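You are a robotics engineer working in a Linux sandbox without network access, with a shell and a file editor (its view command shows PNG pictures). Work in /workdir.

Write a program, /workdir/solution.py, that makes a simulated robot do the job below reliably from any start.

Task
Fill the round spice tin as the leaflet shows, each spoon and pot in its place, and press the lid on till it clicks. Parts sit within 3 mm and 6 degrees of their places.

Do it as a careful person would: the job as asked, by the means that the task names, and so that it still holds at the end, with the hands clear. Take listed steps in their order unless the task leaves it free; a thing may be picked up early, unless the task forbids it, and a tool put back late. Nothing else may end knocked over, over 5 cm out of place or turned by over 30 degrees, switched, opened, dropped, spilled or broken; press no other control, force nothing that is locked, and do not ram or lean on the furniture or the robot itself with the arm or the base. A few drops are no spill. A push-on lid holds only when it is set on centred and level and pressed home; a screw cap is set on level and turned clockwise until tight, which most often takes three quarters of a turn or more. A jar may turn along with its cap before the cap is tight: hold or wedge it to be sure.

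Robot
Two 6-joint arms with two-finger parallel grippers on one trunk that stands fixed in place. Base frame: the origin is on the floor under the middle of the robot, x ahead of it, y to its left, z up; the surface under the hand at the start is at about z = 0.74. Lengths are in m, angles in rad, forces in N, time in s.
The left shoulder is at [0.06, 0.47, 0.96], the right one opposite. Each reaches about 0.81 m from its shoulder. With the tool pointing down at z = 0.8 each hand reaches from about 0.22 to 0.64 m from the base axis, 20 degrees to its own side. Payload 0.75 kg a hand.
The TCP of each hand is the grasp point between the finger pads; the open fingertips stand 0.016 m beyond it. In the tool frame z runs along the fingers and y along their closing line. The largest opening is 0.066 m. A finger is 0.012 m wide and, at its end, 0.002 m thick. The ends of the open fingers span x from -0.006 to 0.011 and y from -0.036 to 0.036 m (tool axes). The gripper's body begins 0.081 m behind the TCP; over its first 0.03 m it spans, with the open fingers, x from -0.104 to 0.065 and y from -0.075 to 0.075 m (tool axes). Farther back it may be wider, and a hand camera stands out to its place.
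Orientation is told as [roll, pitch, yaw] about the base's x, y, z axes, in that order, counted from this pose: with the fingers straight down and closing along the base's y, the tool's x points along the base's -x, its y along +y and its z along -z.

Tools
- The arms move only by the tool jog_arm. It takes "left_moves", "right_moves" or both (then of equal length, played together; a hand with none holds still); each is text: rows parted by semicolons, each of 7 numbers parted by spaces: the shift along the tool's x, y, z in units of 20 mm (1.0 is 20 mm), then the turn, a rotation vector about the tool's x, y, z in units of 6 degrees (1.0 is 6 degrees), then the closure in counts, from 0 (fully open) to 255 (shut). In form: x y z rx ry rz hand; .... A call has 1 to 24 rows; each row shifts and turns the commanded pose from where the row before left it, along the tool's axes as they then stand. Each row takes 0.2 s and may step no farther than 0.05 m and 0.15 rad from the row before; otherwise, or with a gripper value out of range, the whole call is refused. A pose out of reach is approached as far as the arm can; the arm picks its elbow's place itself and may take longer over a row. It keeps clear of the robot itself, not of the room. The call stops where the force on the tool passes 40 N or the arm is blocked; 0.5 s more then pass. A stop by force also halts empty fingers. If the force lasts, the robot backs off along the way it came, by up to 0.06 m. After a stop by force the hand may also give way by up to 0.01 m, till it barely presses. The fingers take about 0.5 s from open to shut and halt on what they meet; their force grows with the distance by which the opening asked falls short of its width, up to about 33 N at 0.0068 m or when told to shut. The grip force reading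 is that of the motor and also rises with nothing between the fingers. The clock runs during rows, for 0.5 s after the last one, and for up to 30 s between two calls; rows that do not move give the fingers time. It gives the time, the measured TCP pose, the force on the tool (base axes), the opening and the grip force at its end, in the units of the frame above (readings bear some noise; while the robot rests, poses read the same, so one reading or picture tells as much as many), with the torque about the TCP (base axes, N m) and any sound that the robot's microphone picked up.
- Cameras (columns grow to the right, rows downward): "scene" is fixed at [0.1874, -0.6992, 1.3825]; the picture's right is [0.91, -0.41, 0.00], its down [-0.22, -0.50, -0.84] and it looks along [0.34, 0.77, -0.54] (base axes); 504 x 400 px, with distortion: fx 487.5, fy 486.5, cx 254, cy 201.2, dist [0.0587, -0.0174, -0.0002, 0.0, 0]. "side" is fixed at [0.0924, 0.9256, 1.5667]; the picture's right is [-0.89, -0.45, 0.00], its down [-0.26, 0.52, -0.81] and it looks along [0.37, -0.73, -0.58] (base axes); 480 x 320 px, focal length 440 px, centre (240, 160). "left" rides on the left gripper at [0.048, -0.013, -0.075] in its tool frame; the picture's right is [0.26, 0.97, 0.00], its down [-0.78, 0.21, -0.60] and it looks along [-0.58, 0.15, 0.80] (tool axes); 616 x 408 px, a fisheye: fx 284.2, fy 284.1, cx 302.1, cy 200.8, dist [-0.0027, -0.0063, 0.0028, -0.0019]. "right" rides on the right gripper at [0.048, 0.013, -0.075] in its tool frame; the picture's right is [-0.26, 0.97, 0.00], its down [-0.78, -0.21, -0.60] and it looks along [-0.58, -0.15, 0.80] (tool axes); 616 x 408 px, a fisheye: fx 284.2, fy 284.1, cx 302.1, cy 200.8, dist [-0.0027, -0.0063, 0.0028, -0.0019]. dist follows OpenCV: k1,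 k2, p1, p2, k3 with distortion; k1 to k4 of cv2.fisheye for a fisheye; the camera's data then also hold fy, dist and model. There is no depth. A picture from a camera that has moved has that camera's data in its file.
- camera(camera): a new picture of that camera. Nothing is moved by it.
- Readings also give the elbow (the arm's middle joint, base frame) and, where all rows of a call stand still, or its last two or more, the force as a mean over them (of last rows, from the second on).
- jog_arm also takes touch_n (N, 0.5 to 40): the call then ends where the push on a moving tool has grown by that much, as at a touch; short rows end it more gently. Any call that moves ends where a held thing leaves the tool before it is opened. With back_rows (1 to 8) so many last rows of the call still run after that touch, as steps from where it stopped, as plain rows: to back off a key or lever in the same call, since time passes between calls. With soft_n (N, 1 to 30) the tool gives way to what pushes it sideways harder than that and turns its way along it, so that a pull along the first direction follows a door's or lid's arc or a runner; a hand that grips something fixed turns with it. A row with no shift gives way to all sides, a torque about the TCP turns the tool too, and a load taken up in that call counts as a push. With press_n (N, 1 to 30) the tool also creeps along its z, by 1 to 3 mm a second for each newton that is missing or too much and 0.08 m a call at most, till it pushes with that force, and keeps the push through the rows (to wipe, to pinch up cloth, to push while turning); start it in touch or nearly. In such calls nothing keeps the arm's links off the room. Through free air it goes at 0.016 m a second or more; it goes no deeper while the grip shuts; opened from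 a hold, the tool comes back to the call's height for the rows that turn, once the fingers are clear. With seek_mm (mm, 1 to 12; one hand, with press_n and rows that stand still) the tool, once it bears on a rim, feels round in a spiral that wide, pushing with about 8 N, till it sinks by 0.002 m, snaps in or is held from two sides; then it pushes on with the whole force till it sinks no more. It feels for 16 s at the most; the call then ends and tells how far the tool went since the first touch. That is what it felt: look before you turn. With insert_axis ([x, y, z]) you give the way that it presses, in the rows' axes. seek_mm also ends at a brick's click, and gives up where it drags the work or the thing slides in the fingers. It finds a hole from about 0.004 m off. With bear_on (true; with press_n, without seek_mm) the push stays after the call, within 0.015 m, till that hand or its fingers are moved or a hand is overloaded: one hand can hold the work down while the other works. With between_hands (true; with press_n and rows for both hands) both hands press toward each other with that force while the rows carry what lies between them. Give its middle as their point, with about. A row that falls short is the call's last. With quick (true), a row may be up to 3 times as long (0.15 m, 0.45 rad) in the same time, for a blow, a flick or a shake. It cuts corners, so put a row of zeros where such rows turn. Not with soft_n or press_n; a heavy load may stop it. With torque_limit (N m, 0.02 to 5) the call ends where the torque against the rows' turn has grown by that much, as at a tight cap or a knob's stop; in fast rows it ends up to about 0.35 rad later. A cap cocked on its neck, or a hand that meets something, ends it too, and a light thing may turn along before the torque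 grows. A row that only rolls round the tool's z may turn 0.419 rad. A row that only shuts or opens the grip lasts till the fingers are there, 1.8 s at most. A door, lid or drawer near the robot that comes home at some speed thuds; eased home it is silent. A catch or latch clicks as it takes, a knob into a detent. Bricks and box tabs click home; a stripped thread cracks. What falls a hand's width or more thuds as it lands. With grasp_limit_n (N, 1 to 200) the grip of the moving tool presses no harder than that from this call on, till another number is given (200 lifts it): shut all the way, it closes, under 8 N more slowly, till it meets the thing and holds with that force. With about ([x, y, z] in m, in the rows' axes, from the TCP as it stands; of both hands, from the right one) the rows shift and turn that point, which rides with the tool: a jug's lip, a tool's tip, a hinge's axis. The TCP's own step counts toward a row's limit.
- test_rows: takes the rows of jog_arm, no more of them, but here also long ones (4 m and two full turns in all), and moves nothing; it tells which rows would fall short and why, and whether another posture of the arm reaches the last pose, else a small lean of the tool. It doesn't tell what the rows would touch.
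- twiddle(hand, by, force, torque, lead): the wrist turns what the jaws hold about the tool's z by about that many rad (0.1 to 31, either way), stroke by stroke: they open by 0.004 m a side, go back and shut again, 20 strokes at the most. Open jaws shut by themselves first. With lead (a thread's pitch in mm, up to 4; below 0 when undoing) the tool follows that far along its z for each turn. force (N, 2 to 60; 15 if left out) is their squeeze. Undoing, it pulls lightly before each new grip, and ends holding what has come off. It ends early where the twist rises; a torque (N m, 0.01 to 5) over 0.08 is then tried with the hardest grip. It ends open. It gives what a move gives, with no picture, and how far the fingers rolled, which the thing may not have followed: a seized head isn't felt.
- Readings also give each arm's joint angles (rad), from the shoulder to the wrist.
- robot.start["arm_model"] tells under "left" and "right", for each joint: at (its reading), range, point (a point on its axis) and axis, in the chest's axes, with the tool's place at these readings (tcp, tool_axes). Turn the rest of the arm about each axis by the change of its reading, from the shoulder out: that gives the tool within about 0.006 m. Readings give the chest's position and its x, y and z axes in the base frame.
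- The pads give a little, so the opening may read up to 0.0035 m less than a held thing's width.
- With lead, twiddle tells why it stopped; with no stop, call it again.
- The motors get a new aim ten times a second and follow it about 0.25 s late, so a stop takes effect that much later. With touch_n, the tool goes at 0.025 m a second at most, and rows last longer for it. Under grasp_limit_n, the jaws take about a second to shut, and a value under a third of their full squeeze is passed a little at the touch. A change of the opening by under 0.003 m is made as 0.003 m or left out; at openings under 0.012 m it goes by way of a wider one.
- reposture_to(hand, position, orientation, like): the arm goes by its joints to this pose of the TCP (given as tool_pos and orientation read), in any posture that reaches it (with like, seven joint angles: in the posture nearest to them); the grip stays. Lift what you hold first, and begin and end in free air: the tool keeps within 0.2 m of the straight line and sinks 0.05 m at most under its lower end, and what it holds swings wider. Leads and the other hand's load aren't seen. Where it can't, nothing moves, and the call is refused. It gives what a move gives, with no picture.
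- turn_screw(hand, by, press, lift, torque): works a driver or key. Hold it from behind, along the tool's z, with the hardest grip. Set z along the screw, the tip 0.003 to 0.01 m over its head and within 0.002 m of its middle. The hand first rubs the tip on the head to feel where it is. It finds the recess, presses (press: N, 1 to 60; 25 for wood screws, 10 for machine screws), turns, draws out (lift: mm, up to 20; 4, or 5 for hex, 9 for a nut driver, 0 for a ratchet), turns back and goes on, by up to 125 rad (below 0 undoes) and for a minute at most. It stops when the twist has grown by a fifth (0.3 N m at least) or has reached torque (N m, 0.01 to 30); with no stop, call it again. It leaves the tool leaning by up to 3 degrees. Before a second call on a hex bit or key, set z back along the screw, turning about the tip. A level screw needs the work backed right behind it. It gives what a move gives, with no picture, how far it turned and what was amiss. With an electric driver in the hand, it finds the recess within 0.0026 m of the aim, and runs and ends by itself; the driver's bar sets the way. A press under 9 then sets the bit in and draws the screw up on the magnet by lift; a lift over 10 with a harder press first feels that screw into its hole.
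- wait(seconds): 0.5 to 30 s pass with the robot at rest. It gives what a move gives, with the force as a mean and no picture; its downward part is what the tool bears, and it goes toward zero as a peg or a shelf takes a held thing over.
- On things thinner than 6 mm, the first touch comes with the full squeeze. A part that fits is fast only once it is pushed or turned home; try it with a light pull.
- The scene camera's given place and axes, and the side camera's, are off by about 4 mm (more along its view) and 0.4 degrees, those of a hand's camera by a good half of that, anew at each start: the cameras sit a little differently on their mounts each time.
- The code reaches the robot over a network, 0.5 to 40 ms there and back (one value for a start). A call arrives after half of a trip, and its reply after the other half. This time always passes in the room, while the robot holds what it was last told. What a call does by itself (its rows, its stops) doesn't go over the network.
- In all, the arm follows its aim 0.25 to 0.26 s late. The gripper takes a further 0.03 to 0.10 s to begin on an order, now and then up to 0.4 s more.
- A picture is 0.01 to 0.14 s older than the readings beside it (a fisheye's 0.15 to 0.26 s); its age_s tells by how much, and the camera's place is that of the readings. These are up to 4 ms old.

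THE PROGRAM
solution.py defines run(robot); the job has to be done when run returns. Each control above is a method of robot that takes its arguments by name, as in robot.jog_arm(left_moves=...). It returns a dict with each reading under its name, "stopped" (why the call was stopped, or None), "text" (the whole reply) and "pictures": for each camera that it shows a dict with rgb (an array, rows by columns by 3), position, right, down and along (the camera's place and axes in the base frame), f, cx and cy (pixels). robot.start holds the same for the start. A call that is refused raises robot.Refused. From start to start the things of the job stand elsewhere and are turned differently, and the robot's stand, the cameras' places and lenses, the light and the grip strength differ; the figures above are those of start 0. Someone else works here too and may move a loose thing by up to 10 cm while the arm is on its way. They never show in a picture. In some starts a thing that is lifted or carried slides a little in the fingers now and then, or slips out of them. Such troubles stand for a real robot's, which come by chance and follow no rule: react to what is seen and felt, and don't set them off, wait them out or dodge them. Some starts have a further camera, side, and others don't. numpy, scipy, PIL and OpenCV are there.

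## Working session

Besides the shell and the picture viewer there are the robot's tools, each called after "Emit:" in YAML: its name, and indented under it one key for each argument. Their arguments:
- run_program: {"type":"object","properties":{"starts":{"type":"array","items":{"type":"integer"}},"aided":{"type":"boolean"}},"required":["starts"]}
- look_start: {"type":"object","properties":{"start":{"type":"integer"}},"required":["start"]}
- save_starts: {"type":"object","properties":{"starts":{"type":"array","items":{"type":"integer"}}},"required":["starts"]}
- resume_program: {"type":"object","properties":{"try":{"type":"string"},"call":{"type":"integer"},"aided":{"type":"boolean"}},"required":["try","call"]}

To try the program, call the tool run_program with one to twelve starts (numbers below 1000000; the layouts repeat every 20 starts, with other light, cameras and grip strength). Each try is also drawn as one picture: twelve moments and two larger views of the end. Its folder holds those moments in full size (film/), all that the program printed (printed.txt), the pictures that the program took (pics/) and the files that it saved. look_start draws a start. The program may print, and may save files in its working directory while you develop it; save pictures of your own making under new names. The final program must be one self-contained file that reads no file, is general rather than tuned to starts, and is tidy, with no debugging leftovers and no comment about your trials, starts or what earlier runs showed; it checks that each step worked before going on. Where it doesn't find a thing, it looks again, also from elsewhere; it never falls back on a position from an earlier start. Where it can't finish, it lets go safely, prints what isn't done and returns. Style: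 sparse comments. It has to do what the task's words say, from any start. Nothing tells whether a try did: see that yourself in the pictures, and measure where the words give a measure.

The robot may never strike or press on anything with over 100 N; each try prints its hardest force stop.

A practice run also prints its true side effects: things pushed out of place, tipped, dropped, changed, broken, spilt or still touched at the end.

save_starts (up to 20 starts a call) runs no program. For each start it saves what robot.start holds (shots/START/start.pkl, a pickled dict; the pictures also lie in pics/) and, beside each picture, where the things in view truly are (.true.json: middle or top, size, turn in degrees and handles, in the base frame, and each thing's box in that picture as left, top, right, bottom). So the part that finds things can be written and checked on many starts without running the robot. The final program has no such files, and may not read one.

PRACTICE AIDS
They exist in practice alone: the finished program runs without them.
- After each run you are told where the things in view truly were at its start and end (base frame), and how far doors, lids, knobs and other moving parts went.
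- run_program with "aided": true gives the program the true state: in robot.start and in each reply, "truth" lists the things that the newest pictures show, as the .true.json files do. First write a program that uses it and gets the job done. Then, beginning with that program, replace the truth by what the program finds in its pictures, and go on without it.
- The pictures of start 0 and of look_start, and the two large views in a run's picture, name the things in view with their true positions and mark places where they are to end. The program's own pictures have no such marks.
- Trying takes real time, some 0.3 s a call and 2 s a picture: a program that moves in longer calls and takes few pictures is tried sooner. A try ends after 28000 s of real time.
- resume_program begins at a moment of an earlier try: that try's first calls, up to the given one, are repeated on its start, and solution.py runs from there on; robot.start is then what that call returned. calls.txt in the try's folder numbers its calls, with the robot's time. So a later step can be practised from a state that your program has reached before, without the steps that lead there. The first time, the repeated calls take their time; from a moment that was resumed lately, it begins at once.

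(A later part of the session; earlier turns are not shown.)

```bash
cd /workdir && cat src/c_view.py src/d_things.py
```

```text
# ---------------------------------------------------------------- pictures

# A finger's outline as the camera sees it, from its inner face: outer edge, the two tip corners, inner edge.
FINGER_OUTLINE = np.array([[12.8, 11.4, -4.7], [9.7, 0.25, 15.3], [-0.4, 0.05, 15.3], [-9.3, 2.5, -9.7]]) * 1e-3
FINGER_ROOT = np.array([[22, 3, -30], [22, 27, -22], [-30, 6, -68], [22, 40, -68], [22, 3, -68]]) * 1e-3


class View:
    """A fisheye picture of a hand camera with the true pose that it was taken from."""

    def __init__(self, picture, tool, mount, opening, q, white):
        self.rgb = picture["rgb"]
        self.soft = cv2.GaussianBlur(self.rgb.astype(np.float32), (0, 0), 0.7)
        self.focal = np.array([picture["f"], picture["fy"]])
        self.centre = np.array([picture["cx"], picture["cy"]])
        self.dist = np.r_[np.array(picture["dist"])[::-1], 1.0]
        self.tool, self.mount, self.opening, self.q = tool, mount, opening, q
        self.screens, self.white = [], white
        self.free = np.zeros(self.rgb.shape[:2], np.uint8)
        self.free[4:-4, 4:-4] = 1
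        self.free &= cv2.circle(np.zeros_like(self.free), tuple(int(c) for c in self.centre), 300, 1, -1)
        self.free = np.dstack([self.free] + [self.beside_finger(side) for side in (1, -1)])

    def beside_finger(self, side):
        corners = (np.vstack([FINGER_OUTLINE, FINGER_ROOT]) + [0, self.opening / 2, 0]) * [1, side, 1]
        cloud = np.linspace(corners[:, None], corners[None], 6).reshape(-1, 3)
        hull = cv2.convexHull(self.project(apply(self.tool, cloud)).round().astype(np.int32))
        return cv2.polylines(cv2.fillConvexPoly(np.ones(self.rgb.shape[:2], np.uint8), hull, 0), [hull], True, 0, 7)

    @property
    def pose(self):
        return self.tool @ self.mount

    @property
    def eye(self):
        return self.pose[:3, 3]

    def project(self, points):
        c = apply(inv(self.pose), points)
        r = np.hypot(c[..., 0], c[..., 1]) + 1e-12
        angle = np.minimum(np.arctan2(r, c[..., 2]), 1.4)
        return self.centre + self.focal * c[..., :2] * (angle * np.polyval(self.dist, angle ** 2) / r)[..., None]

    def rays(self, pixels):
        xy = (np.asarray(pixels, float) - self.centre) / self.focal
        r = angle = norm(xy, axis=-1, keepdims=True)
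        for _ in range(4):
            angle = r / np.polyval(self.dist, angle ** 2)
        return np.concatenate([unit(xy) * np.sin(angle), np.cos(angle)], -1) @ self.pose[:3, :3].T

    def on_plane(self, pixels, z):
        d = self.rays(pixels)
        return self.eye + d * ((z - self.eye[2]) / d[..., 2:])

    def sample(self, pixels, image=None, how=cv2.INTER_LINEAR):
        image = self.soft if image is None else image
        flat = pixels.reshape(-1, pixels.shape[-2], 2).astype(np.float32)
        return cv2.remap(image, flat, None, how).reshape(pixels.shape[:-1] + image.shape[2:])

    def sees(self, points):
        """Which points are in the picture and not behind a finger or a screen (an upright cylinder)."""
        free = self.sample(self.project(points), self.free, cv2.INTER_NEAREST) > 0
        across, seen = (points - self.tool[:3, 3]) @ self.tool[:3, 1], free[..., 0]
        for layer, side in ((1, 1), (2, -1)):
            seen = seen & (free[..., layer] | (np.maximum(side * across, side * self.mount[1, 3]) < self.opening / 2 + 0.002))
        d = self.eye - points
        for foot, radius, height in self.screens:
            share = ((foot[:2] - points[..., :2]) * d[..., :2]).sum(-1) / ((d[..., :2] ** 2).sum(-1) + 1e-12)
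            low, high = ((foot[2] + z - points[..., 2]) / np.maximum(d[..., 2], 1e-6) for z in (0, height))
            nearest = points + d * np.clip(share, low.clip(0, 1), high.clip(0, 1))[..., None]
            seen &= (high < 0.03) | (norm(nearest[..., :2] - foot[:2], axis=-1) > radius)
        return seen

    def plan(self, T, half, step):
        """The picture laid onto the xy plane of frame T: colours and the mask of what is seen."""
        points = grid(T, half, step)
        return self.sample(self.project(points)), self.sees(points)

    def trace(self, points, along, response, reach):
        """Seeks each model point's edge across its line: the normals, offsets (px) and strengths."""
        at = self.project(points)
        tangent = unit(self.project(points + 1e-4 * along) - at)
        normal = np.c_[-tangent[:, 1], tangent[:, 0]]
        steps = np.arange(-2 * int(reach + 2), 2 * int(reach + 2) + 1) / 2
        score = response(self.sample(at[:, None] + steps[:, None] * normal[:, None]))
        steps = steps[4:-4]
        best = (score * (1 - 0.3 * (steps / reach) ** 2)).argmax(1).clip(1, len(steps) - 2)
        a, b, c = (score[np.arange(len(at)), best + i] for i in (-1, 0, 1))
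        offset = steps[best] + 0.25 * np.clip((c - a) / np.maximum(2 * b - a - c, 1e-6), -1, 1)
        return normal, offset, b * (b >= np.maximum(a, c))


def grid(T, half, step):
    s = step * np.arange(-round(half / step), round(half / step) + 1)
    return apply(T, np.stack(np.meshgrid(s, s, [0.0], indexing="ij"), -1)[:, :, 0])


# Responses to colour profiles across an edge, sampled each half pixel; over 1 counts as an edge.
def shade(rgb):
    return np.log(rgb.mean(-1) + 12)


def brass(rgb):
    return (rgb[..., :2].min(-1) - rgb[..., 2]) / (rgb[..., :2].mean(-1) + 15)


def rise(p):
    return p[:, 6:-2] - p[:, 2:-6]


def brighter(profile):
    return rise(shade(profile)) / 0.15


def ridge(profile):
    p = shade(profile)
    return (p[:, 4:-4] - (p[:, 8:] + p[:, :-8]) / 2) / 0.035


def any_edge(profile):
    return norm(rise(np.log(profile + 12)), axis=-1) / 0.11


def leaves_brass(profile):
    tint = brass(profile)
    fades = np.clip((tint[:, :-8] - tint[:, 8:] - 0.04) / 0.06, 0, 1)
    return fades * norm(rise(profile), axis=-1) / (profile.mean((1, 2))[:, None] + 12) / 0.1


def dark_line(profile):
    return -ridge(profile)


def segment(a, b, n):
    a, b = np.array(a, float), np.array(b, float)
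    return a + (b - a) * (np.arange(n)[:, None] + 0.5) / n, np.tile(unit(b - a), (n, 1))


def circle(centre, radius, n=48):
    """Points and tangents; seen from above, profiles cross it outward."""
    a = np.arange(n) * 2 * np.pi / n
    return centre + np.reshape(radius, (-1, 1)) * heading(a), heading(a + np.pi / 2)


def arc(eye, radius, z, near, n=48):
    """The part of a circle about z that lies on the eye's side of the cylinder, or the other part."""
    points, along = circle(z * UP, radius, n)
    keep = (points[:, :2] @ eye[:2] > radius ** 2) == near
    return points[keep], along[keep]


def flanks(eye, radius, z):
    """The two side edges of a body that is round about z."""
    radius, z = (np.tile(v, 2) for v in np.broadcast_arrays(radius, z))
    side = np.repeat([1, -1], len(z) // 2)
    angle = np.arctan2(eye[1], eye[0]) + side * np.arccos(np.clip(radius / norm(eye[:2]), 0, 1))
    return radius[:, None] * heading(angle) + z[:, None] * UP, side[:, None] * UP


def shell(eye, centre, axes, n=40):
    """The outline of the +y half of an ellipsoid."""
    e = (eye - centre) / axes
    u = unit(np.cross(UP, e))
    v = np.cross(unit(e), u)
    a = np.arange(n)[:, None] * 2 * np.pi / n
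    back = e / (e @ e) + np.sqrt(max(1 - 1 / (e @ e), 0)) * (u * np.cos(a) + v * np.sin(a))
    rim = np.c_[np.cos(a), 0 * a, np.sign(-e[1]) * np.sin(a)]
    keep = np.r_[back[:, 1] > 0, (rim @ e > 1) == (e[1] > 0)]
    along = np.vstack([v * np.cos(a) - u * np.sin(a), np.roll(rim, -1, 0) - np.roll(rim, 1, 0)])
    return centre + axes * np.vstack([back, rim])[keep], unit(axes * along[keep])


class Fit:
    """Pulls a thing's outline onto the edges in the views.

    outline(eye) gives (points, tangents, response) lists in the thing's own frame. spread tells how far the pose
    may shift along the axes and turn about them at the pivot. share is the part of the visible outline that was met.
    """

    def __init__(self, views, outline, pose, spread, reaches=(8, 5, 3, 2), pivot=(0, 0, 0), axes=np.eye(3), masked=True):
        self.pose, self.pivot, self.masked = pose, frame(pivot), masked
        both = np.kron(np.eye(2), axes)
        prior = both @ np.diag(1 / np.square(spread)) @ both.T
        for reach in reaches:
            rows = np.vstack([self.measure(view, *part, reach)
                              for view in views for part in outline(apply(inv(self.pose), view.eye))])
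            J, offset, strong = rows[:, :6], rows[:, 6], rows[:, 7] > 1
            step, so_far = np.zeros(6), gap(pose @ self.pivot, self.pose @ self.pivot)
            for scale in np.geomspace(reach, max(reach / 4, 0.6), 6):
                w = strong / (1 + ((offset - J @ step) / scale) ** 2) ** 2
                self.weight = J.T @ (w[:, None] * J)
                step = np.linalg.solve(self.weight + prior, J.T @ (w * offset) - prior @ so_far)
            self.pose = nudged(self.pose @ self.pivot, step) @ inv(self.pivot)
            self.count = int((strong & (np.abs(offset - J @ step) < 0.9)).sum())
            self.seen, self.share = len(rows), self.count / max(len(rows), 1)
            self.merit = ((strong * np.exp(-2 * (offset - J @ step) ** 2)).sum() - 0.3 * so_far @ prior @ so_far) / max(len(rows), 1)

    def measure(self, view, points, along, response, reach):
        points, along = apply(self.pose, points), along @ self.pose[:3, :3].T
        if self.masked and len(points):
            seen = view.sees(points)
            points, along = points[seen], along[seen]
        if not len(points):
            return np.zeros((0, 8))
        normal, offset, strength = view.trace(points, along, response, reach)
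        slope = ((view.project(points[:, None] + 1e-5 * np.eye(3)) - view.project(points)[:, None]) * normal[:, None]).sum(-1) * 1e5
        return np.c_[slope, np.cross(points - (self.pose @ self.pivot)[:3, 3], slope), offset, strength]


def roundness(rgb, seen, radius, width=1.0):
    """For each spot of a plan, how well the edges around it follow a circle of this radius (px): 1 at most."""
    colour = cv2.GaussianBlur(np.log(rgb + 12), (0, 0), 0.6)
    slope = np.gradient(colour, axis=0) + 1j * np.gradient(colour, axis=1)
    field = (slope ** 2).mean(-1) / ((np.abs(slope) ** 2).mean(-1) + 0.015 ** 2) * seen
    s = np.arange(-int(radius + 2 * width), int(radius + 2 * width) + 1)
    spot = s[:, None] + 1j * s
    band = np.exp(-0.5 * ((np.abs(spot) - radius) / width) ** 2)
    mask = band / band.sum() * np.exp(2j * np.angle(spot))
    total = lambda image, kernel: cv2.filter2D(image.astype(np.float32), -1, kernel, borderType=cv2.BORDER_CONSTANT)
    return (total(field.real, mask.real) + total(field.imag, mask.imag)) / np.maximum(total(seen, band / band.sum()), 0.7)


def peaks(score, apart, count):
    """Indices of the highest maxima of a map."""
    top = score >= cv2.dilate(score, np.ones((2 * apart + 1,) * 2, np.uint8))
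    spots = np.argwhere(top & (score > 0))
    return [tuple(s) for s in spots[np.argsort(-score[tuple(spots.T)])][:count]]


# ---------------------------------------------------------------- the tin (frame on the table under its middle)

TIN_RADIUS, TIN_HEIGHT, FLOOR = 0.1, 0.041, 0.003
RING_PITCH, RING_RADIUS, RING_HEIGHT = 0.0646, 0.0276, 0.0146
RINGS = np.vstack([np.zeros(3), RING_PITCH * heading(rad(60) * np.arange(6))])
CAP_RADIUS, WINDOW_RADIUS, CAP_HEIGHT, KNOB_HEIGHT = 0.0253, 0.022, 0.0538, 0.064
SOCKETS, SOCKET_HEIGHT = 0.0783 * heading(rad([-90, -30])), 0.022


def over_wall(points, eye):
    """Which points in the tin are seen over its wall."""
    crossing = points + (eye - points) * ((TIN_HEIGHT - points[:, 2:]) / (eye[2] - points[:, 2:]))
    return norm(crossing[:, :2], axis=1) < TIN_RADIUS - 0.003


def tin_outline(eye):
    points, along = (np.vstack(part) for part in zip(*(circle(ring + RING_HEIGHT * UP, RING_RADIUS, 36) for ring in RINGS)))
    seen = over_wall(points, eye)
    rim = circle(TIN_HEIGHT * UP, TIN_RADIUS, 120)[0]
    near = rim[:, :2] @ eye[:2] > TIN_RADIUS ** 2
    return [(points[seen], along[seen], ridge), (*circle(TIN_HEIGHT * UP, TIN_RADIUS - 0.0015 * near, 120), any_edge)]


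def socket_outline(eye):
    edges = []
    for socket in SOCKETS:
        for (points, along), response in ((arc(eye - socket, 0.0076, 0.021, False, 32), leaves_brass), (circle(0.0205 * UP, 0.0044, 16), brighter)):
            seen = over_wall(points + socket, eye)
            edges.append((points[seen] + socket, along[seen], response))
    return edges


def socket_tints(view, tin):
    """How much brass shows in each of the six gaps between the rings, from the first socket's on."""
    patch = np.vstack([circle(np.zeros(3), r, 12)[0] for r in (0.003, 0.006)])
    tints = np.full(6, np.nan)
    for k in range(6):
        points = apply(upright(np.zeros(3), rad(60) * k), SOCKETS[0] + SOCKET_HEIGHT * UP + patch)
        if over_wall(points, apply(inv(tin), view.eye)).all() and view.sees(apply(tin, points)).all():
            tints[k] = brass(view.sample(view.project(apply(tin, points)))).mean()
    return tints


def floor_colour(view, tin):
    points = apply(tin, np.vstack([circle(ring + FLOOR * UP, 0.015, 12)[0] for ring in RINGS]))
    return np.median(view.sample(view.project(points))[view.sees(points)], 0)


def sixth_turn(T, k):
    return T @ upright(np.zeros(3), rad(60) * k)


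def turned_like(T, other):
    return sixth_turn(T, round(wrap(yaw_of(other) - yaw_of(T)) / rad(60)))


def tin_spots(view, middle, half, yaw=0.0, filled=()):
    """Likely poses of the tin within a twelfth of a turn of this yaw; the filled rings show as pots' caps."""
    step, level = 0.0015, frame(np.r_[middle[:2], TABLE])
    rings, caps = (roundness(*view.plan(shifted(level, z * UP), half, step), radius / step, 1.5)
                   for z, radius in ((RING_HEIGHT, RING_RADIUS), (FLOOR + CAP_HEIGHT, CAP_RADIUS)))
    yaws = yaw + rad(np.arange(-30, 30, 3))
    scores = [sum(np.roll(caps if k in filled else rings, (-ring[:2] / step).round().astype(int), (0, 1))
                  for k, ring in enumerate(apply(upright(np.zeros(3), yaw), RINGS))) for yaw in yaws]
    best, turn, points = np.max(scores, 0), yaws[np.argmax(scores, 0)], grid(level, half, step)
    return [upright(points[s], turn[s]) for s in peaks(best, 10, 4)]


def find_tin(view, middle, half=0.3):
    """The empty tin, as it lies from this view."""
    fits = [Fit([view], tin_outline, T, [0.02] * 3 + [0.1] * 3, (8, 6, 4, 3, 2, 2)) for T in tin_spots(view, middle, half)]
    return max((f for f in fits if f.share > 0.55 and f.count > 130), key=lambda f: f.share, default=None)


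# ---------------------------------------------------------------- calibration

def fit_mount(views):
    """The camera's place on the hand, from the open fingers, which stay dark while the background changes."""
    view = copy.copy(views[0])
    view.tool, view.soft = np.eye(4), np.max([v.soft for v in views], 0)
    outline = []
    for side in (1, -1):
        corners = (FINGER_OUTLINE + [0, view.opening / 2, 0]) * [1, side, 1]
        for a, b in zip(corners, corners[1:]):
            points, along = segment(a + 0.12 * (b - a), b + 0.12 * (a - b), 12)
            outline.append((points, side * along, brighter))
    fit = Fit([view], lambda eye: outline, np.eye(4), [0.003] * 3 + [0.004] * 3, (20, 14, 8, 4, 2), masked=False)
    if fit.share < 0.6:
        raise Trouble("the fingers were not seen")
    return inv(fit.pose) @ view.mount


def fit_errors(arms, sights, tin):
    """The arms' reading errors and the tin's pose from sights: (arm, view, the tin's fit)."""
    n = len(ERROR_SPREAD)
    noise = np.array([np.hypot([0.0005] * 3 + [0.002] * 3, np.diag(np.linalg.inv(fit.weight)) ** 0.5) for _, _, fit in sights])

    def misses(x):
        goal = nudged(tin, np.r_[x[-3:-1], 0, 0, 0, x[-1]])
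        errors = {arm: x[n * i:n * i + n] for i, arm in enumerate(arms)}
        return np.array([gap(goal, arm.pose_at(view.q, errors[arm]) @ inv(view.tool) @ fit.pose) for arm, view, fit in sights]) / noise

    spread = np.r_[np.tile(ERROR_SPREAD, len(arms)), 0.1, 0.1, 0.5]
    x = np.r_[np.concatenate([arm.errors for arm in arms]), 0, 0, 0]
    J = np.array([(misses(x + d) - misses(x)).ravel() for d in np.diag(spread) * 1e-3]).T * 1e3
    for scale in (100, 10, 3, 2, 2):
        r = misses(x).ravel()
        w = 1 / (1 + (r / scale) ** 2)
        x = x - spread * np.linalg.solve(J.T @ (w[:, None] * J) + np.eye(len(x)), J.T @ (w * r) + x / spread)
    for i, arm in enumerate(arms):
        arm.errors = x[n * i:n * i + n]
    return nudged(tin, np.r_[x[-3:-1], 0, 0, 0, x[-1]]), misses(x)
```

```bash
cd /workdir && cat src/e_things.py src/f_plan.py; cat an49.py
```

```text
# ---------------------------------------------------------------- pots, spoons and lid

# How far a fit may shift and turn: a standing thing, a seated one, and a held one (along the fingers' lean, their closing line and up).
STANDING = np.array([0.006, 0.006, 0.0012, 0.02, 0.02, 0.5])
SEATED = np.array([0.001, 0.001, 0.001, 0.06, 0.06, 0.3])
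HELD = np.array([0.002, 0.001, 0.003, 0.05, 0.12, 0.08])
STEP = 0.0012


class Thing:
    """Its frame lies under its middle, z up; place is that frame's goal in the tin.

    solids are cylinders (x, y, radius, top), the first of them opaque. entry is the height over its goal at which it
    begins to go in, drop the one at which it is let go. likeness maps, over a plane, how much each spot looks like the thing's place.
    """

    round = True
    pad, best_tilt = np.array([0.004, 0, 0.005]), 0

    def __init__(self, name, place):
        self.name, self.place = name, place
        self.pose, self.seated = None, False

    @property
    def grip_point(self):
        return self.grip_height * UP

    def starts(self, view, pose):
        return [pose]

    def spin(self, azimuth):
        """How far fingers that close from this azimuth turn the thing."""
        return 0 * azimuth

    def grip(self, azimuth, tilt):
        """The hand's pose in the thing's frame."""
        return hand_pose(self.grip_point, azimuth, tilt) @ frame(-self.pad)

    def gripped(self, tool, opening):
        """The thing's pose once the fingers have closed on it."""
        return self.pose

    def turn_cost(self, turn):
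        return 0 if self.round or abs(wrap(turn)) < 0.01 else 1 + 0.5 * abs(wrap(turn))

    def best(self, fits, **kw):
        best = max(fits, key=lambda f: f.merit * (f.count > self.least_count))
        note('fit', name=self.name, T=best.pose, share=best.share, count=best.count, n=len(fits), **kw)
        return best if best.share > self.least_share and best.count > self.least_count else None

    def fit(self, view, pose, seated=False):
        """The thing standing near this pose, or None."""
        spread, pivot = (STANDING, self.grip_point) if self.round else (SEATED if seated else SEATED * [6, 6, 1, 1, 1, 1.6], np.zeros(3))
        return self.best([Fit([view], self.outline(T), T, spread, self.reaches, pivot) for T in self.starts(view, pose)], v=view, guess=pose, seated=seated)

    def fit_held(self, views, pose, free):
        """The thing in the fingers of the first view, or None; it may have slid and swung."""
        axes, at = rot(azimuth_of(views[0].tool) * UP), frame(self.grip_point)
        starts = [nudged(pose @ at, np.r_[slide * UP + shift * axes[:, 0], swing * axes[:, 1]]) @ inv(at)
                  for swing in rad([0, 8, -8]) for slide in (0, -0.004, 0.004) for shift in (0, -0.003, 0.003)]
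        return self.best([Fit(views, self.outline(T), T, HELD, self.reaches, self.grip_point, axes) for T in starts], v=views[0], guess=pose)

    @staticmethod
    def assign(things, spots, views):
        """A pose or None for each of these things of one kind."""
        found, thing = [], things[0]
        for _, T in spots[:len(things) + 3]:
            nearest = sorted(views, key=lambda view: norm(view.eye - T[:3, 3]) + (not view.sees(apply(T, [thing.grip_point]))[0]))
            fits = sorted(filter(None, (thing.fit(view, T) for view in nearest[:3])), key=lambda f: -f.merit)
            if fits:
                found.append((sum(f.merit for f in fits), upright(np.r_[fits[0].pose[:2, 3], T[2, 3]], yaw_of(fits[0].pose))))
        return [pose for _, pose in sorted(found, key=lambda item: -item[0])] + [None] * len(things)

    def sits(self, tin):
        miss = gap(tin @ self.place @ frame(self.grip_point / 2), self.pose @ frame(self.grip_point / 2))
        note('sits', name=self.name, miss=miss)
        return norm(miss[:2]) < 0.003 and abs(miss[2]) < 0.003 and norm(miss[3:5 if self.round else 6]) < rad(4)


class Pot(Thing):
    solids = [(0, 0, 0.0253, 0.054)]
    width, thickness, release, grip_height, entry, drop = 0.0506, 0.0506, 0.057, 0.046, RING_HEIGHT - FLOOR, 0.001
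    reaches, least_share, least_count, least_likeness = (7, 4, 3, 2), 0.45, 30, 0.9

    def __init__(self, name, ring, tint):
        super().__init__(name + " pot", frame(RINGS[ring] + FLOOR * UP))
        self.ring, self.tint = ring, np.array(tint)

    @staticmethod
    def tint_at(view, pose):
        """Logarithms of red over green, blue over green and green of the spice."""
        points = apply(pose, np.vstack([circle(0.054 * UP, r, 16)[0] for r in (0.004, 0.008, 0.012, 0.016)]))
        colour = np.median(view.sample(view.project(points))[view.sees(points)], 0)
        r, g, b = np.log((colour + 10) / (view.white + 10))
        return np.array([r - g, b - g, g])

    def unlike(self, tint):
        return norm((tint - self.tint) / [0.08 + 0.1 * abs(self.tint[0]), 0.07 + 0.3 * abs(self.tint[1]), 0.25])

    @staticmethod
    def assign(things, spots, views):
        costs = np.full((len(things), len(spots) + len(things)), 4.0)
        for j, (score, T) in enumerate(spots):
            top = T[:3, 3] + 0.054 * UP
            tints = [Pot.tint_at(view, T) for view in views
                     if unit(view.eye - top)[2] > 0.6 and view.sees(circle(top, 0.02, 12)[0]).mean() > 0.5]
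            costs[:, j] = [pot.unlike(np.median(tints, 0)) + 4 * max(1.3 - score, 0) if tints else 9 for pot in things]
        note('costs', costs=costs, spots=spots)
        return [spots[j][1] if j < len(spots) else None for j in linear_sum_assignment(costs)[1]]

    def outline(self, pose):
        return lambda eye: [(*part, any_edge) for part in (
            circle(CAP_HEIGHT * UP, WINDOW_RADIUS, 40), circle(CAP_HEIGHT * UP, CAP_RADIUS, 40),
            arc(eye, CAP_RADIUS, 0.0461, True), flanks(eye, CAP_RADIUS, np.linspace(0.016, 0.052, 7)))]

    def likeness(self, view, T, half):
        rgb, seen = view.plan(T @ frame(CAP_HEIGHT * UP), half + 24 * STEP, STEP)
        score = roundness(rgb, seen, WINDOW_RADIUS / STEP, 0.8) + roundness(rgb, seen, CAP_RADIUS / STEP, 0.8)
        return score[24:-24, 24:-24], cv2.blur(seen.astype(np.float32), (43, 43))[24:-24, 24:-24] > 0.75

    def starts(self, view, pose):
        score, points = self.likeness(view, pose, 10 * STEP)[0], grid(pose, 10 * STEP, STEP)
        best = points.reshape(-1, 3)[score.argmax()]
        return [pose] + [frame(best + d, pose[:3, :3]) for d in (0, *0.003 * heading(rad(np.arange(0, 360, 60))))]


class Spoon(Thing):
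    """Its bowl is wide along x and opens toward -y."""

    round = False
    solids = [(0, 0, 0.005, 0.062), (-0.006, -0.0008, 0.004, 0.059), (0.006, -0.0008, 0.004, 0.059)]
    pad, best_tilt = np.array([0.0033, 0, 0.001]), rad(28)
    width, thickness, release, grip_height, entry, drop = 0.02, 0.009, 0.027, 0.051, SOCKET_HEIGHT - FLOOR, 0.002
    reaches, least_share, least_count, least_likeness = (14, 8, 4, 2, 2), 0.4, 15, 0.15

    def __init__(self, socket):
        super().__init__("spoon", frame(SOCKETS[socket] + FLOOR * UP))

    def starts(self, view, pose):
        return [pose @ upright(np.zeros(3), turn) for turn in rad(np.arange(0, 360, 45))]

    def spin(self, azimuth):
        return wrap(2 * azimuth) / 2

    def grip(self, azimuth, tilt):
        return hand_pose(self.grip_point, azimuth, tilt) @ frame(R=rot([np.sign(np.cos(azimuth)) * TOE_IN, 0, 0])) @ frame(-self.pad)

    def gripped(self, tool, opening):
        """The bowl's rim comes to lie flat on a finger, unless the fingers have caught it by its edges."""
        if opening > self.thickness + 0.003:
            return self.pose
        face = tool[:3, :3] @ [0, np.sign(self.pose[:3, 1] @ tool[:3, 1]) * np.cos(TOE_IN), -np.sin(TOE_IN)]
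        stem = unit(self.pose[:3, 2] - face * (self.pose[:3, 2] @ face))
        return frame(apply(self.pose, self.grip_point), np.c_[np.cross(face, stem), face, stem]) @ frame(-self.grip_point)

    @staticmethod
    def stem(eye, low, high):
        z = np.arange(max(low, 0.002), high, 0.002)
        parts = [flanks(eye, np.interp(z, [0.027, 0.039], [0.0033, 0.00225]), z)] + [arc(eye, 0.003, 0, True, 16)] * int(low <= 0)
        return [np.vstack(part) for part in zip(*parts)]

    def outline(self, pose):
        centre, axes = np.array([0, -0.0033, 0.051]), np.array([0.00965, 0.0077, 0.00965])

        def edges(eye):
            points, along = self.stem(eye, TABLE + 0.026 - pose[2, 3] if lean_of(pose) < 0.5 else 0, 0.039)
            e, d = (eye - centre) / axes, unit((points - eye) / axes)
            clear = norm(e - (d @ e)[:, None] * d, axis=1) > 1.1
            return [(*shell(eye, centre, axes), leaves_brass), (points[clear], along[clear], leaves_brass)]
        return edges

    def fit_held(self, views, pose, free):
        """By the stem alone, since the fingers hide the bowl; its end counts only while it hangs free."""
        axes, at = rot(azimuth_of(views[0].tool) * UP), frame(self.grip_point)
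        low, spread = (0, HELD) if free else (0.016, HELD * [1, 1, 0.1, 1, 1, 1])
        starts = [nudged(pose @ at, np.r_[slide * UP, swing * axes[:, 1]]) @ inv(at)
                  for swing in rad([0, 8, -8, 16, -16]) for slide in ([0, -0.005] if free else [0])]
        return self.best([Fit(views, lambda eye: [(*self.stem(eye, low, 0.037), leaves_brass)], T, spread, self.reaches, self.grip_point, axes)
                          for T in starts], v=views[0], w=views[-1], guess=pose, low=low)

    def likeness(self, view, T, half):
        rgb, seen = view.plan(T @ frame(self.grip_point), half, STEP)
        disc = cv2.getStructuringElement(cv2.MORPH_ELLIPSE, (21, 21))
        spots = cv2.morphologyEx(brass(rgb).clip(0).astype(np.float32), cv2.MORPH_TOPHAT, disc)
        return cv2.GaussianBlur(spots, (0, 0), 2.5), cv2.erode(seen.astype(np.uint8), disc) > 0


class Lid(Thing):
    solids = [(0, 0, 0.014, 0.064), (0, 0, 0.1035, 0.039)]
    width, thickness, release, grip_height, entry, drop = 0.0276, 0.0276, 0.045, 0.056, 0.012, 0.002
    reaches, least_share, least_count, least_likeness = (12, 7, 4, 2, 2), 0.4, 50, 0.5

    def __init__(self):
        super().__init__("lid", frame(0.0345 * UP))

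    def outline(self, pose):
        return self.edges

    @staticmethod
    def edges(eye):
        return [(*circle(0.039 * UP, 0.1027, 120), any_edge), (*circle(0.0045 * UP, 0.1035, 120), dark_line),
                (*flanks(eye, 0.0138, np.linspace(0.052, 0.061, 5)), any_edge),
                (*arc(eye, 0.0109, 0.039, True, 24), any_edge), (*arc(eye, 0.0134, 0.064, False, 24), any_edge)]

    def likeness(self, view, T, half):
        plans = [view.plan(T @ frame(z * UP), half, STEP) for z in (0.0045, 0.039)]
        score = sum(roundness(rgb, seen, 0.103 / STEP, 1.5) for rgb, seen in plans)
        return score, cv2.blur(plans[0][1].astype(np.float32), (171, 171)) > 0.55


def leaflet():
    """The parts in the leaflet's order."""
    return [Spoon(1), Spoon(0), Pot("salt", 0, (0.02, 0, 0.47)),
            Pot("cardamom", 3, (-0.21, -0.5, 0.03)), Pot("turmeric", 2, (0.27, -0.85, 0.15)), Pot("chilli", 1, (0.84, -0.12, -0.55)),
            Pot("coriander", 6, (0.14, -0.29, 0.17)), Pot("pepper", 5, (0.03, -0.04, -0.62)), Pot("cumin", 4, (0.26, -0.26, -0.44)), Lid()]


def spots_of(thing, views, count):
    """Where the views agree on a thing like this, standing on the table: (likeness, pose), best first."""
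    area, half = frame([0.54, 0, TABLE + 0.008 * isinstance(thing, Spoon)]), 330 * STEP
    points, total, weight = grid(area, half, STEP), 0, 0
    for view in views:
        score, seen = thing.likeness(view, area, half)
        steep = seen & (norm(points[..., :2] - view.eye[:2], axis=-1) < 1.3 * (view.eye[2] - TABLE - 0.05))
        total = total + steep * cv2.dilate(score, np.ones((5, 5), np.uint8))
        weight = weight + steep
    score = cv2.GaussianBlur((total / (weight + 0.5)).astype(np.float32), (0, 0), 1.5)
    return [(score[s], frame(points[s])) for s in peaks(score - thing.least_likeness, 15, count)]


# ---------------------------------------------------------------- choosing a grip

GAPE, MOST_SPIN = 0.01, rad(55)
TILTS, AZIMUTHS = rad(np.arange(0, 64, 4)), rad(np.arange(0, 360, 10))
Plan = collections.namedtuple("Plan", "merit arm start")


def box(xs, ys, zs):
    return np.stack(np.meshgrid(xs, ys, zs), -1).reshape(-1, 3)


def hand_points(opening):
    """The outside of fingers, rail, camera and body in the tool's frame."""
    fingers = [box(np.linspace(-0.0004 - 0.36 * d, 0.0097 + 0.16 * d, 3), side * (opening / 2 + np.array([0, 0.002 + 0.5 * d])), [0.0153 - d])
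               for d in (0, 0.005, 0.01, 0.015, 0.02, 0.028, 0.036, 0.046, 0.058, 0.07) for side in (1, -1)]
    across = np.linspace(-1, 1, 5)
    return np.vstack(fingers + [box([-0.022, 0.022], np.linspace(-0.075, 0.075, 9), [-0.07, -0.105]),
                                box([0.04, 0.065], 0.03 * across, [-0.072, -0.086, -0.1]),
                                box([-0.104, -0.08, -0.055], 0.045 * across, [-0.093, -0.125]),
                                box([-0.045, 0.045], 0.04 * across, [-0.12, -0.15, -0.18, -0.21])])


class Scene:
    """What the hand has to keep clear of. Beyond the ground that the job's things stand on, anything may stand."""

    def __init__(self, tin, things, ground):
        self.solids = [(inv(tin), TIN_RADIUS - 0.002, TIN_RADIUS, TIN_HEIGHT + 0.003), (inv(tin), -1, TIN_RADIUS, SOCKET_HEIGHT)]
        self.solids += [(inv(thing.pose @ frame([x, y, 0])), -1, radius, top)
                        for thing in things if thing.pose is not None for x, y, radius, top in thing.solids]
        hull = cv2.convexHull(np.array(ground, np.float32)[:, :2].copy())[:, 0]
        self.normals = unit((np.roll(hull, -1, 0) - hull) @ [[0, -1], [1, 0]])
        self.bounds = (self.normals * hull).sum(1)

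    def clearance(self, points):
        least = points[:, 2].min() - TABLE
        for back, inner, outer, top in self.solids:
            p = apply(back, points)
            r = np.hypot(p[:, 0], p[:, 1])
            least = min(least, np.max([r - outer, inner - r, p[:, 2] - top, -p[:, 2]], 0).min())
        return least

    def trespass(self, points):
        outside = (points[:, :2] @ self.normals.T - self.bounds).max(1)
        return np.minimum(outside, TABLE + 0.16 - points[:, 2]).clip(0).max()

    def merit(self, arm, T, hand):
        slack = min(arm.slack(T), arm.slack(shifted(T, 0.035 * UP)))
        if slack < 0.012:
            return -np.inf
        points = apply(T, hand)
        clearance = self.clearance(points)
        if clearance < -0.002:
            return -np.inf
        aside = abs(wrap(azimuth_of(T) - arm.bearing(T[:3, 3])))
        return (-np.exp(-clearance / 0.004) * 3 - np.exp(-slack / 0.04) * 3.5 - self.trespass(points) / 0.03
                - 0.05 * aside - 3 * max(aside - rad(110), 0))


def azimuth_of(T):
    return np.arctan2(-T[0, 1], T[1, 1])


def tilt_of(T):
    return np.arctan2(T[:3, 2] @ heading(azimuth_of(T)), -T[2, 2])


def carry_path(arm, start, end, height):
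    """From over the start to over the end, in an arc about the shoulder."""
    ends = []
    for T in (arm.raised(start, height), arm.raised(end, height)):
        bearing = arm.bearing(T[:3, 3])
        ends.append([bearing, norm(T[:2, 3] - arm.shoulder[:2]), T[2, 3], wrap(azimuth_of(T) - bearing), tilt_of(T)])
    return [arm.raised(hand_pose(np.r_[arm.shoulder[:2], z] + reach * heading(bearing), bearing + aside, tilt), z)
            for bearing, reach, z, aside, tilt in np.linspace(*ends, 9)]


def passable(arm, path):
    return min(arm.slack(T) for T in path) > 0 and np.abs(np.diff([arm.joints_for(T) for T in path], axis=0)).max() < 0.7


def best_grip(arms, scene, thing, goal):
    """The arm and the grip that suit both the thing's place and the goal."""
    wide, narrow = hand_points(thing.width + GAPE), hand_points(thing.release)
    release, options = shifted(goal, thing.drop * UP), []
    for arm in arms:
        for tilt in TILTS:
            grips = [(azimuth, thing.grip(azimuth, tilt)) for azimuth in AZIMUTHS]
            here = [(scene.merit(arm, thing.pose @ grip, wide), a - thing.spin(a), thing.pose @ grip)
                    for a, grip in grips if abs(thing.spin(a)) < MOST_SPIN]
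            here = [option for option in here if option[0] > -np.inf]
            there = [(scene.merit(arm, release @ grip, narrow), b, release @ grip) for b, grip in grips if here]
            options += [(first + second - 0.6 * (tilt - thing.best_tilt) ** 2 - thing.turn_cost(b - a), arm, start, end)
                        for first, a, start in here for second, b, end in there if second > -np.inf]
    for merit, arm, start, end in sorted(options, key=lambda option: -option[0])[:300]:
        if passable(arm, carry_path(arm, start, end, start[2, 3] + 0.08)):
            note('plan', name=thing.name, h=arm.name, merit=merit, start=start, end=end)
            return Plan(merit, arm, start)
    return None


def best_turn(arm, scene, thing, held, goal):
    """The held thing's turn about its axis, from the goal's, that suits the hand best."""
    hand, options = hand_points(thing.release), []
    for turn in AZIMUTHS:
        T = goal @ upright(thing.drop * UP, turn) @ inv(held)
        options.append((scene.merit(arm, T, hand) - thing.turn_cost(turn), turn, T))
    for merit, turn, T in sorted(options, key=lambda option: -option[0]):
        if merit > -np.inf and passable(arm, carry_path(arm, arm.pose, T, T[2, 3] + 0.08)):
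            note('msg', text='turn %.0f merit %.1f az %.0f' % (deg(turn), merit, deg(azimuth_of(T))))
            return turn
    raise Trouble("the %s's place is out of reach" % thing.name)


def hand_for(arm, held, goal, usual):
    """The hand's pose that has the held thing's foot at the goal, as upright as the reach allows."""
    turn = gap(usual, goal @ inv(held))[3:]
    for share in (1, 0.7, 0.4, 0):
        R = rot(share * turn) @ usual[:3, :3]
        T = frame(goal[:3, 3] - R @ held[:3, 3], R)
        if arm.slack(T) > min(0.05, arm.slack(usual) - 0.015):
            return T
    raise Trouble("the place is out of reach")


def arm_points(arm, q):
    elbow, wrist, _ = arm.links(q)
    return np.vstack([apply(arm.pose_at(q), hand_points(arm.opening)), np.linspace(elbow, wrist, 8)])


def best_watch(arm, other, tin, point):
    """A pose that shows a point in the tin across the other hand's line of sight, or None."""
    busy, options = arm_points(other, other.q), []
    for way, aside, reach in itertools.product(AZIMUTHS, rad([0, -40, 40, -80, 80]), (0.17, 0.2, 0.23)):
        eye = point + reach * (1.2 * UP - heading(way))
        T = hand_pose(np.zeros(3), way + aside, np.arctan2(np.cos(aside), 1.2) - rad(10))
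        T = shifted(T, eye - (T @ arm.mount)[:3, 3])
        across = abs(np.sin(way - azimuth_of(other.pose)))
        if (across > 0.5 and arm.slack(T) > 0.03 and norm(T[:2, 3]) > 0.27 and abs(wrap(way + aside - arm.bearing(eye))) < rad(115)
                and over_wall(apply(inv(tin), [point]), apply(inv(tin), eye))[0] and cdist(np.linspace(point, eye, 20), busy).min() > 0.018):
            options.append((across - 4 * reach - 0.1 * abs(aside), T))
    for _, T in sorted(options, key=lambda option: -option[0]):
        if all(cdist(arm_points(arm, q), busy).min() > 0.06 for q in np.linspace(arm.joints_for(T), arm.q, 6)):
            return T
    return None
from lab import *
from truth import truth
note=lambda *a,**k:LAST.update(k)
import lab; LAST={}; lab.note=note
for s in map(int,sys.argv[1:]):
    st=pickle.load(open(f'shots/{s}/start.pkl','rb')); arms=[Arm(FR(st),h) for h in('left','right')]
    tr={}
    for t in truth(s): tr.setdefault(t['name'],[]).append(t)
    P=lambda t:upright([*t['centre'][:2],t['foot_top_z'][0]],rad(t['yaw']))
    tin=P(tr['spice tin'][0]); out=[]
    for order in (1,-1):
        th=leaflet(); sp=sorted(tr.get('spice spoon',[]),key=lambda t:t['centre'][1]*order)
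        for t in th: t.pose=P(sp.pop() if t.name=='spoon' else tr['spice tin lid' if t.name=='lid' else t.name][0])
        ground=np.vstack([circle(tin[:3,3],.1,16)[0]]+[circle(t.pose[:3,3],t.solids[0][2]+.005,16)[0] for t in th])
        for t in th[:2]:
            sc=Scene(tin,[o for o in th if o is not t],ground); goal=tin@t.place; r=best_grip(arms,sc,t,goal)
            if r is None: out.append('NONE %.2f,%.2f'%tuple(t.pose[:2,3])+' '*13)
            else:
                a,A,B=r.arm,r.start,LAST['end']; fl=lambda T:(a.joints_for(T)[2]-a.bend)*10
                out.append('%5.1f t%2.0f f%.0f,%.0f s%3.0f e%3.0f c%2.0f'%(r.merit,deg(np.arccos(-A[2,2])),fl(A),fl(B),deg(wrap(azimuth_of(A)-yaw_of(t.pose))),deg(wrap(azimuth_of(B)-yaw_of(tin))),sc.clearance(apply(A,hand_points(.03)))*1e3))
            t.pose=goal
    print('%2d'%s,' | '.join(out),flush=True)
```

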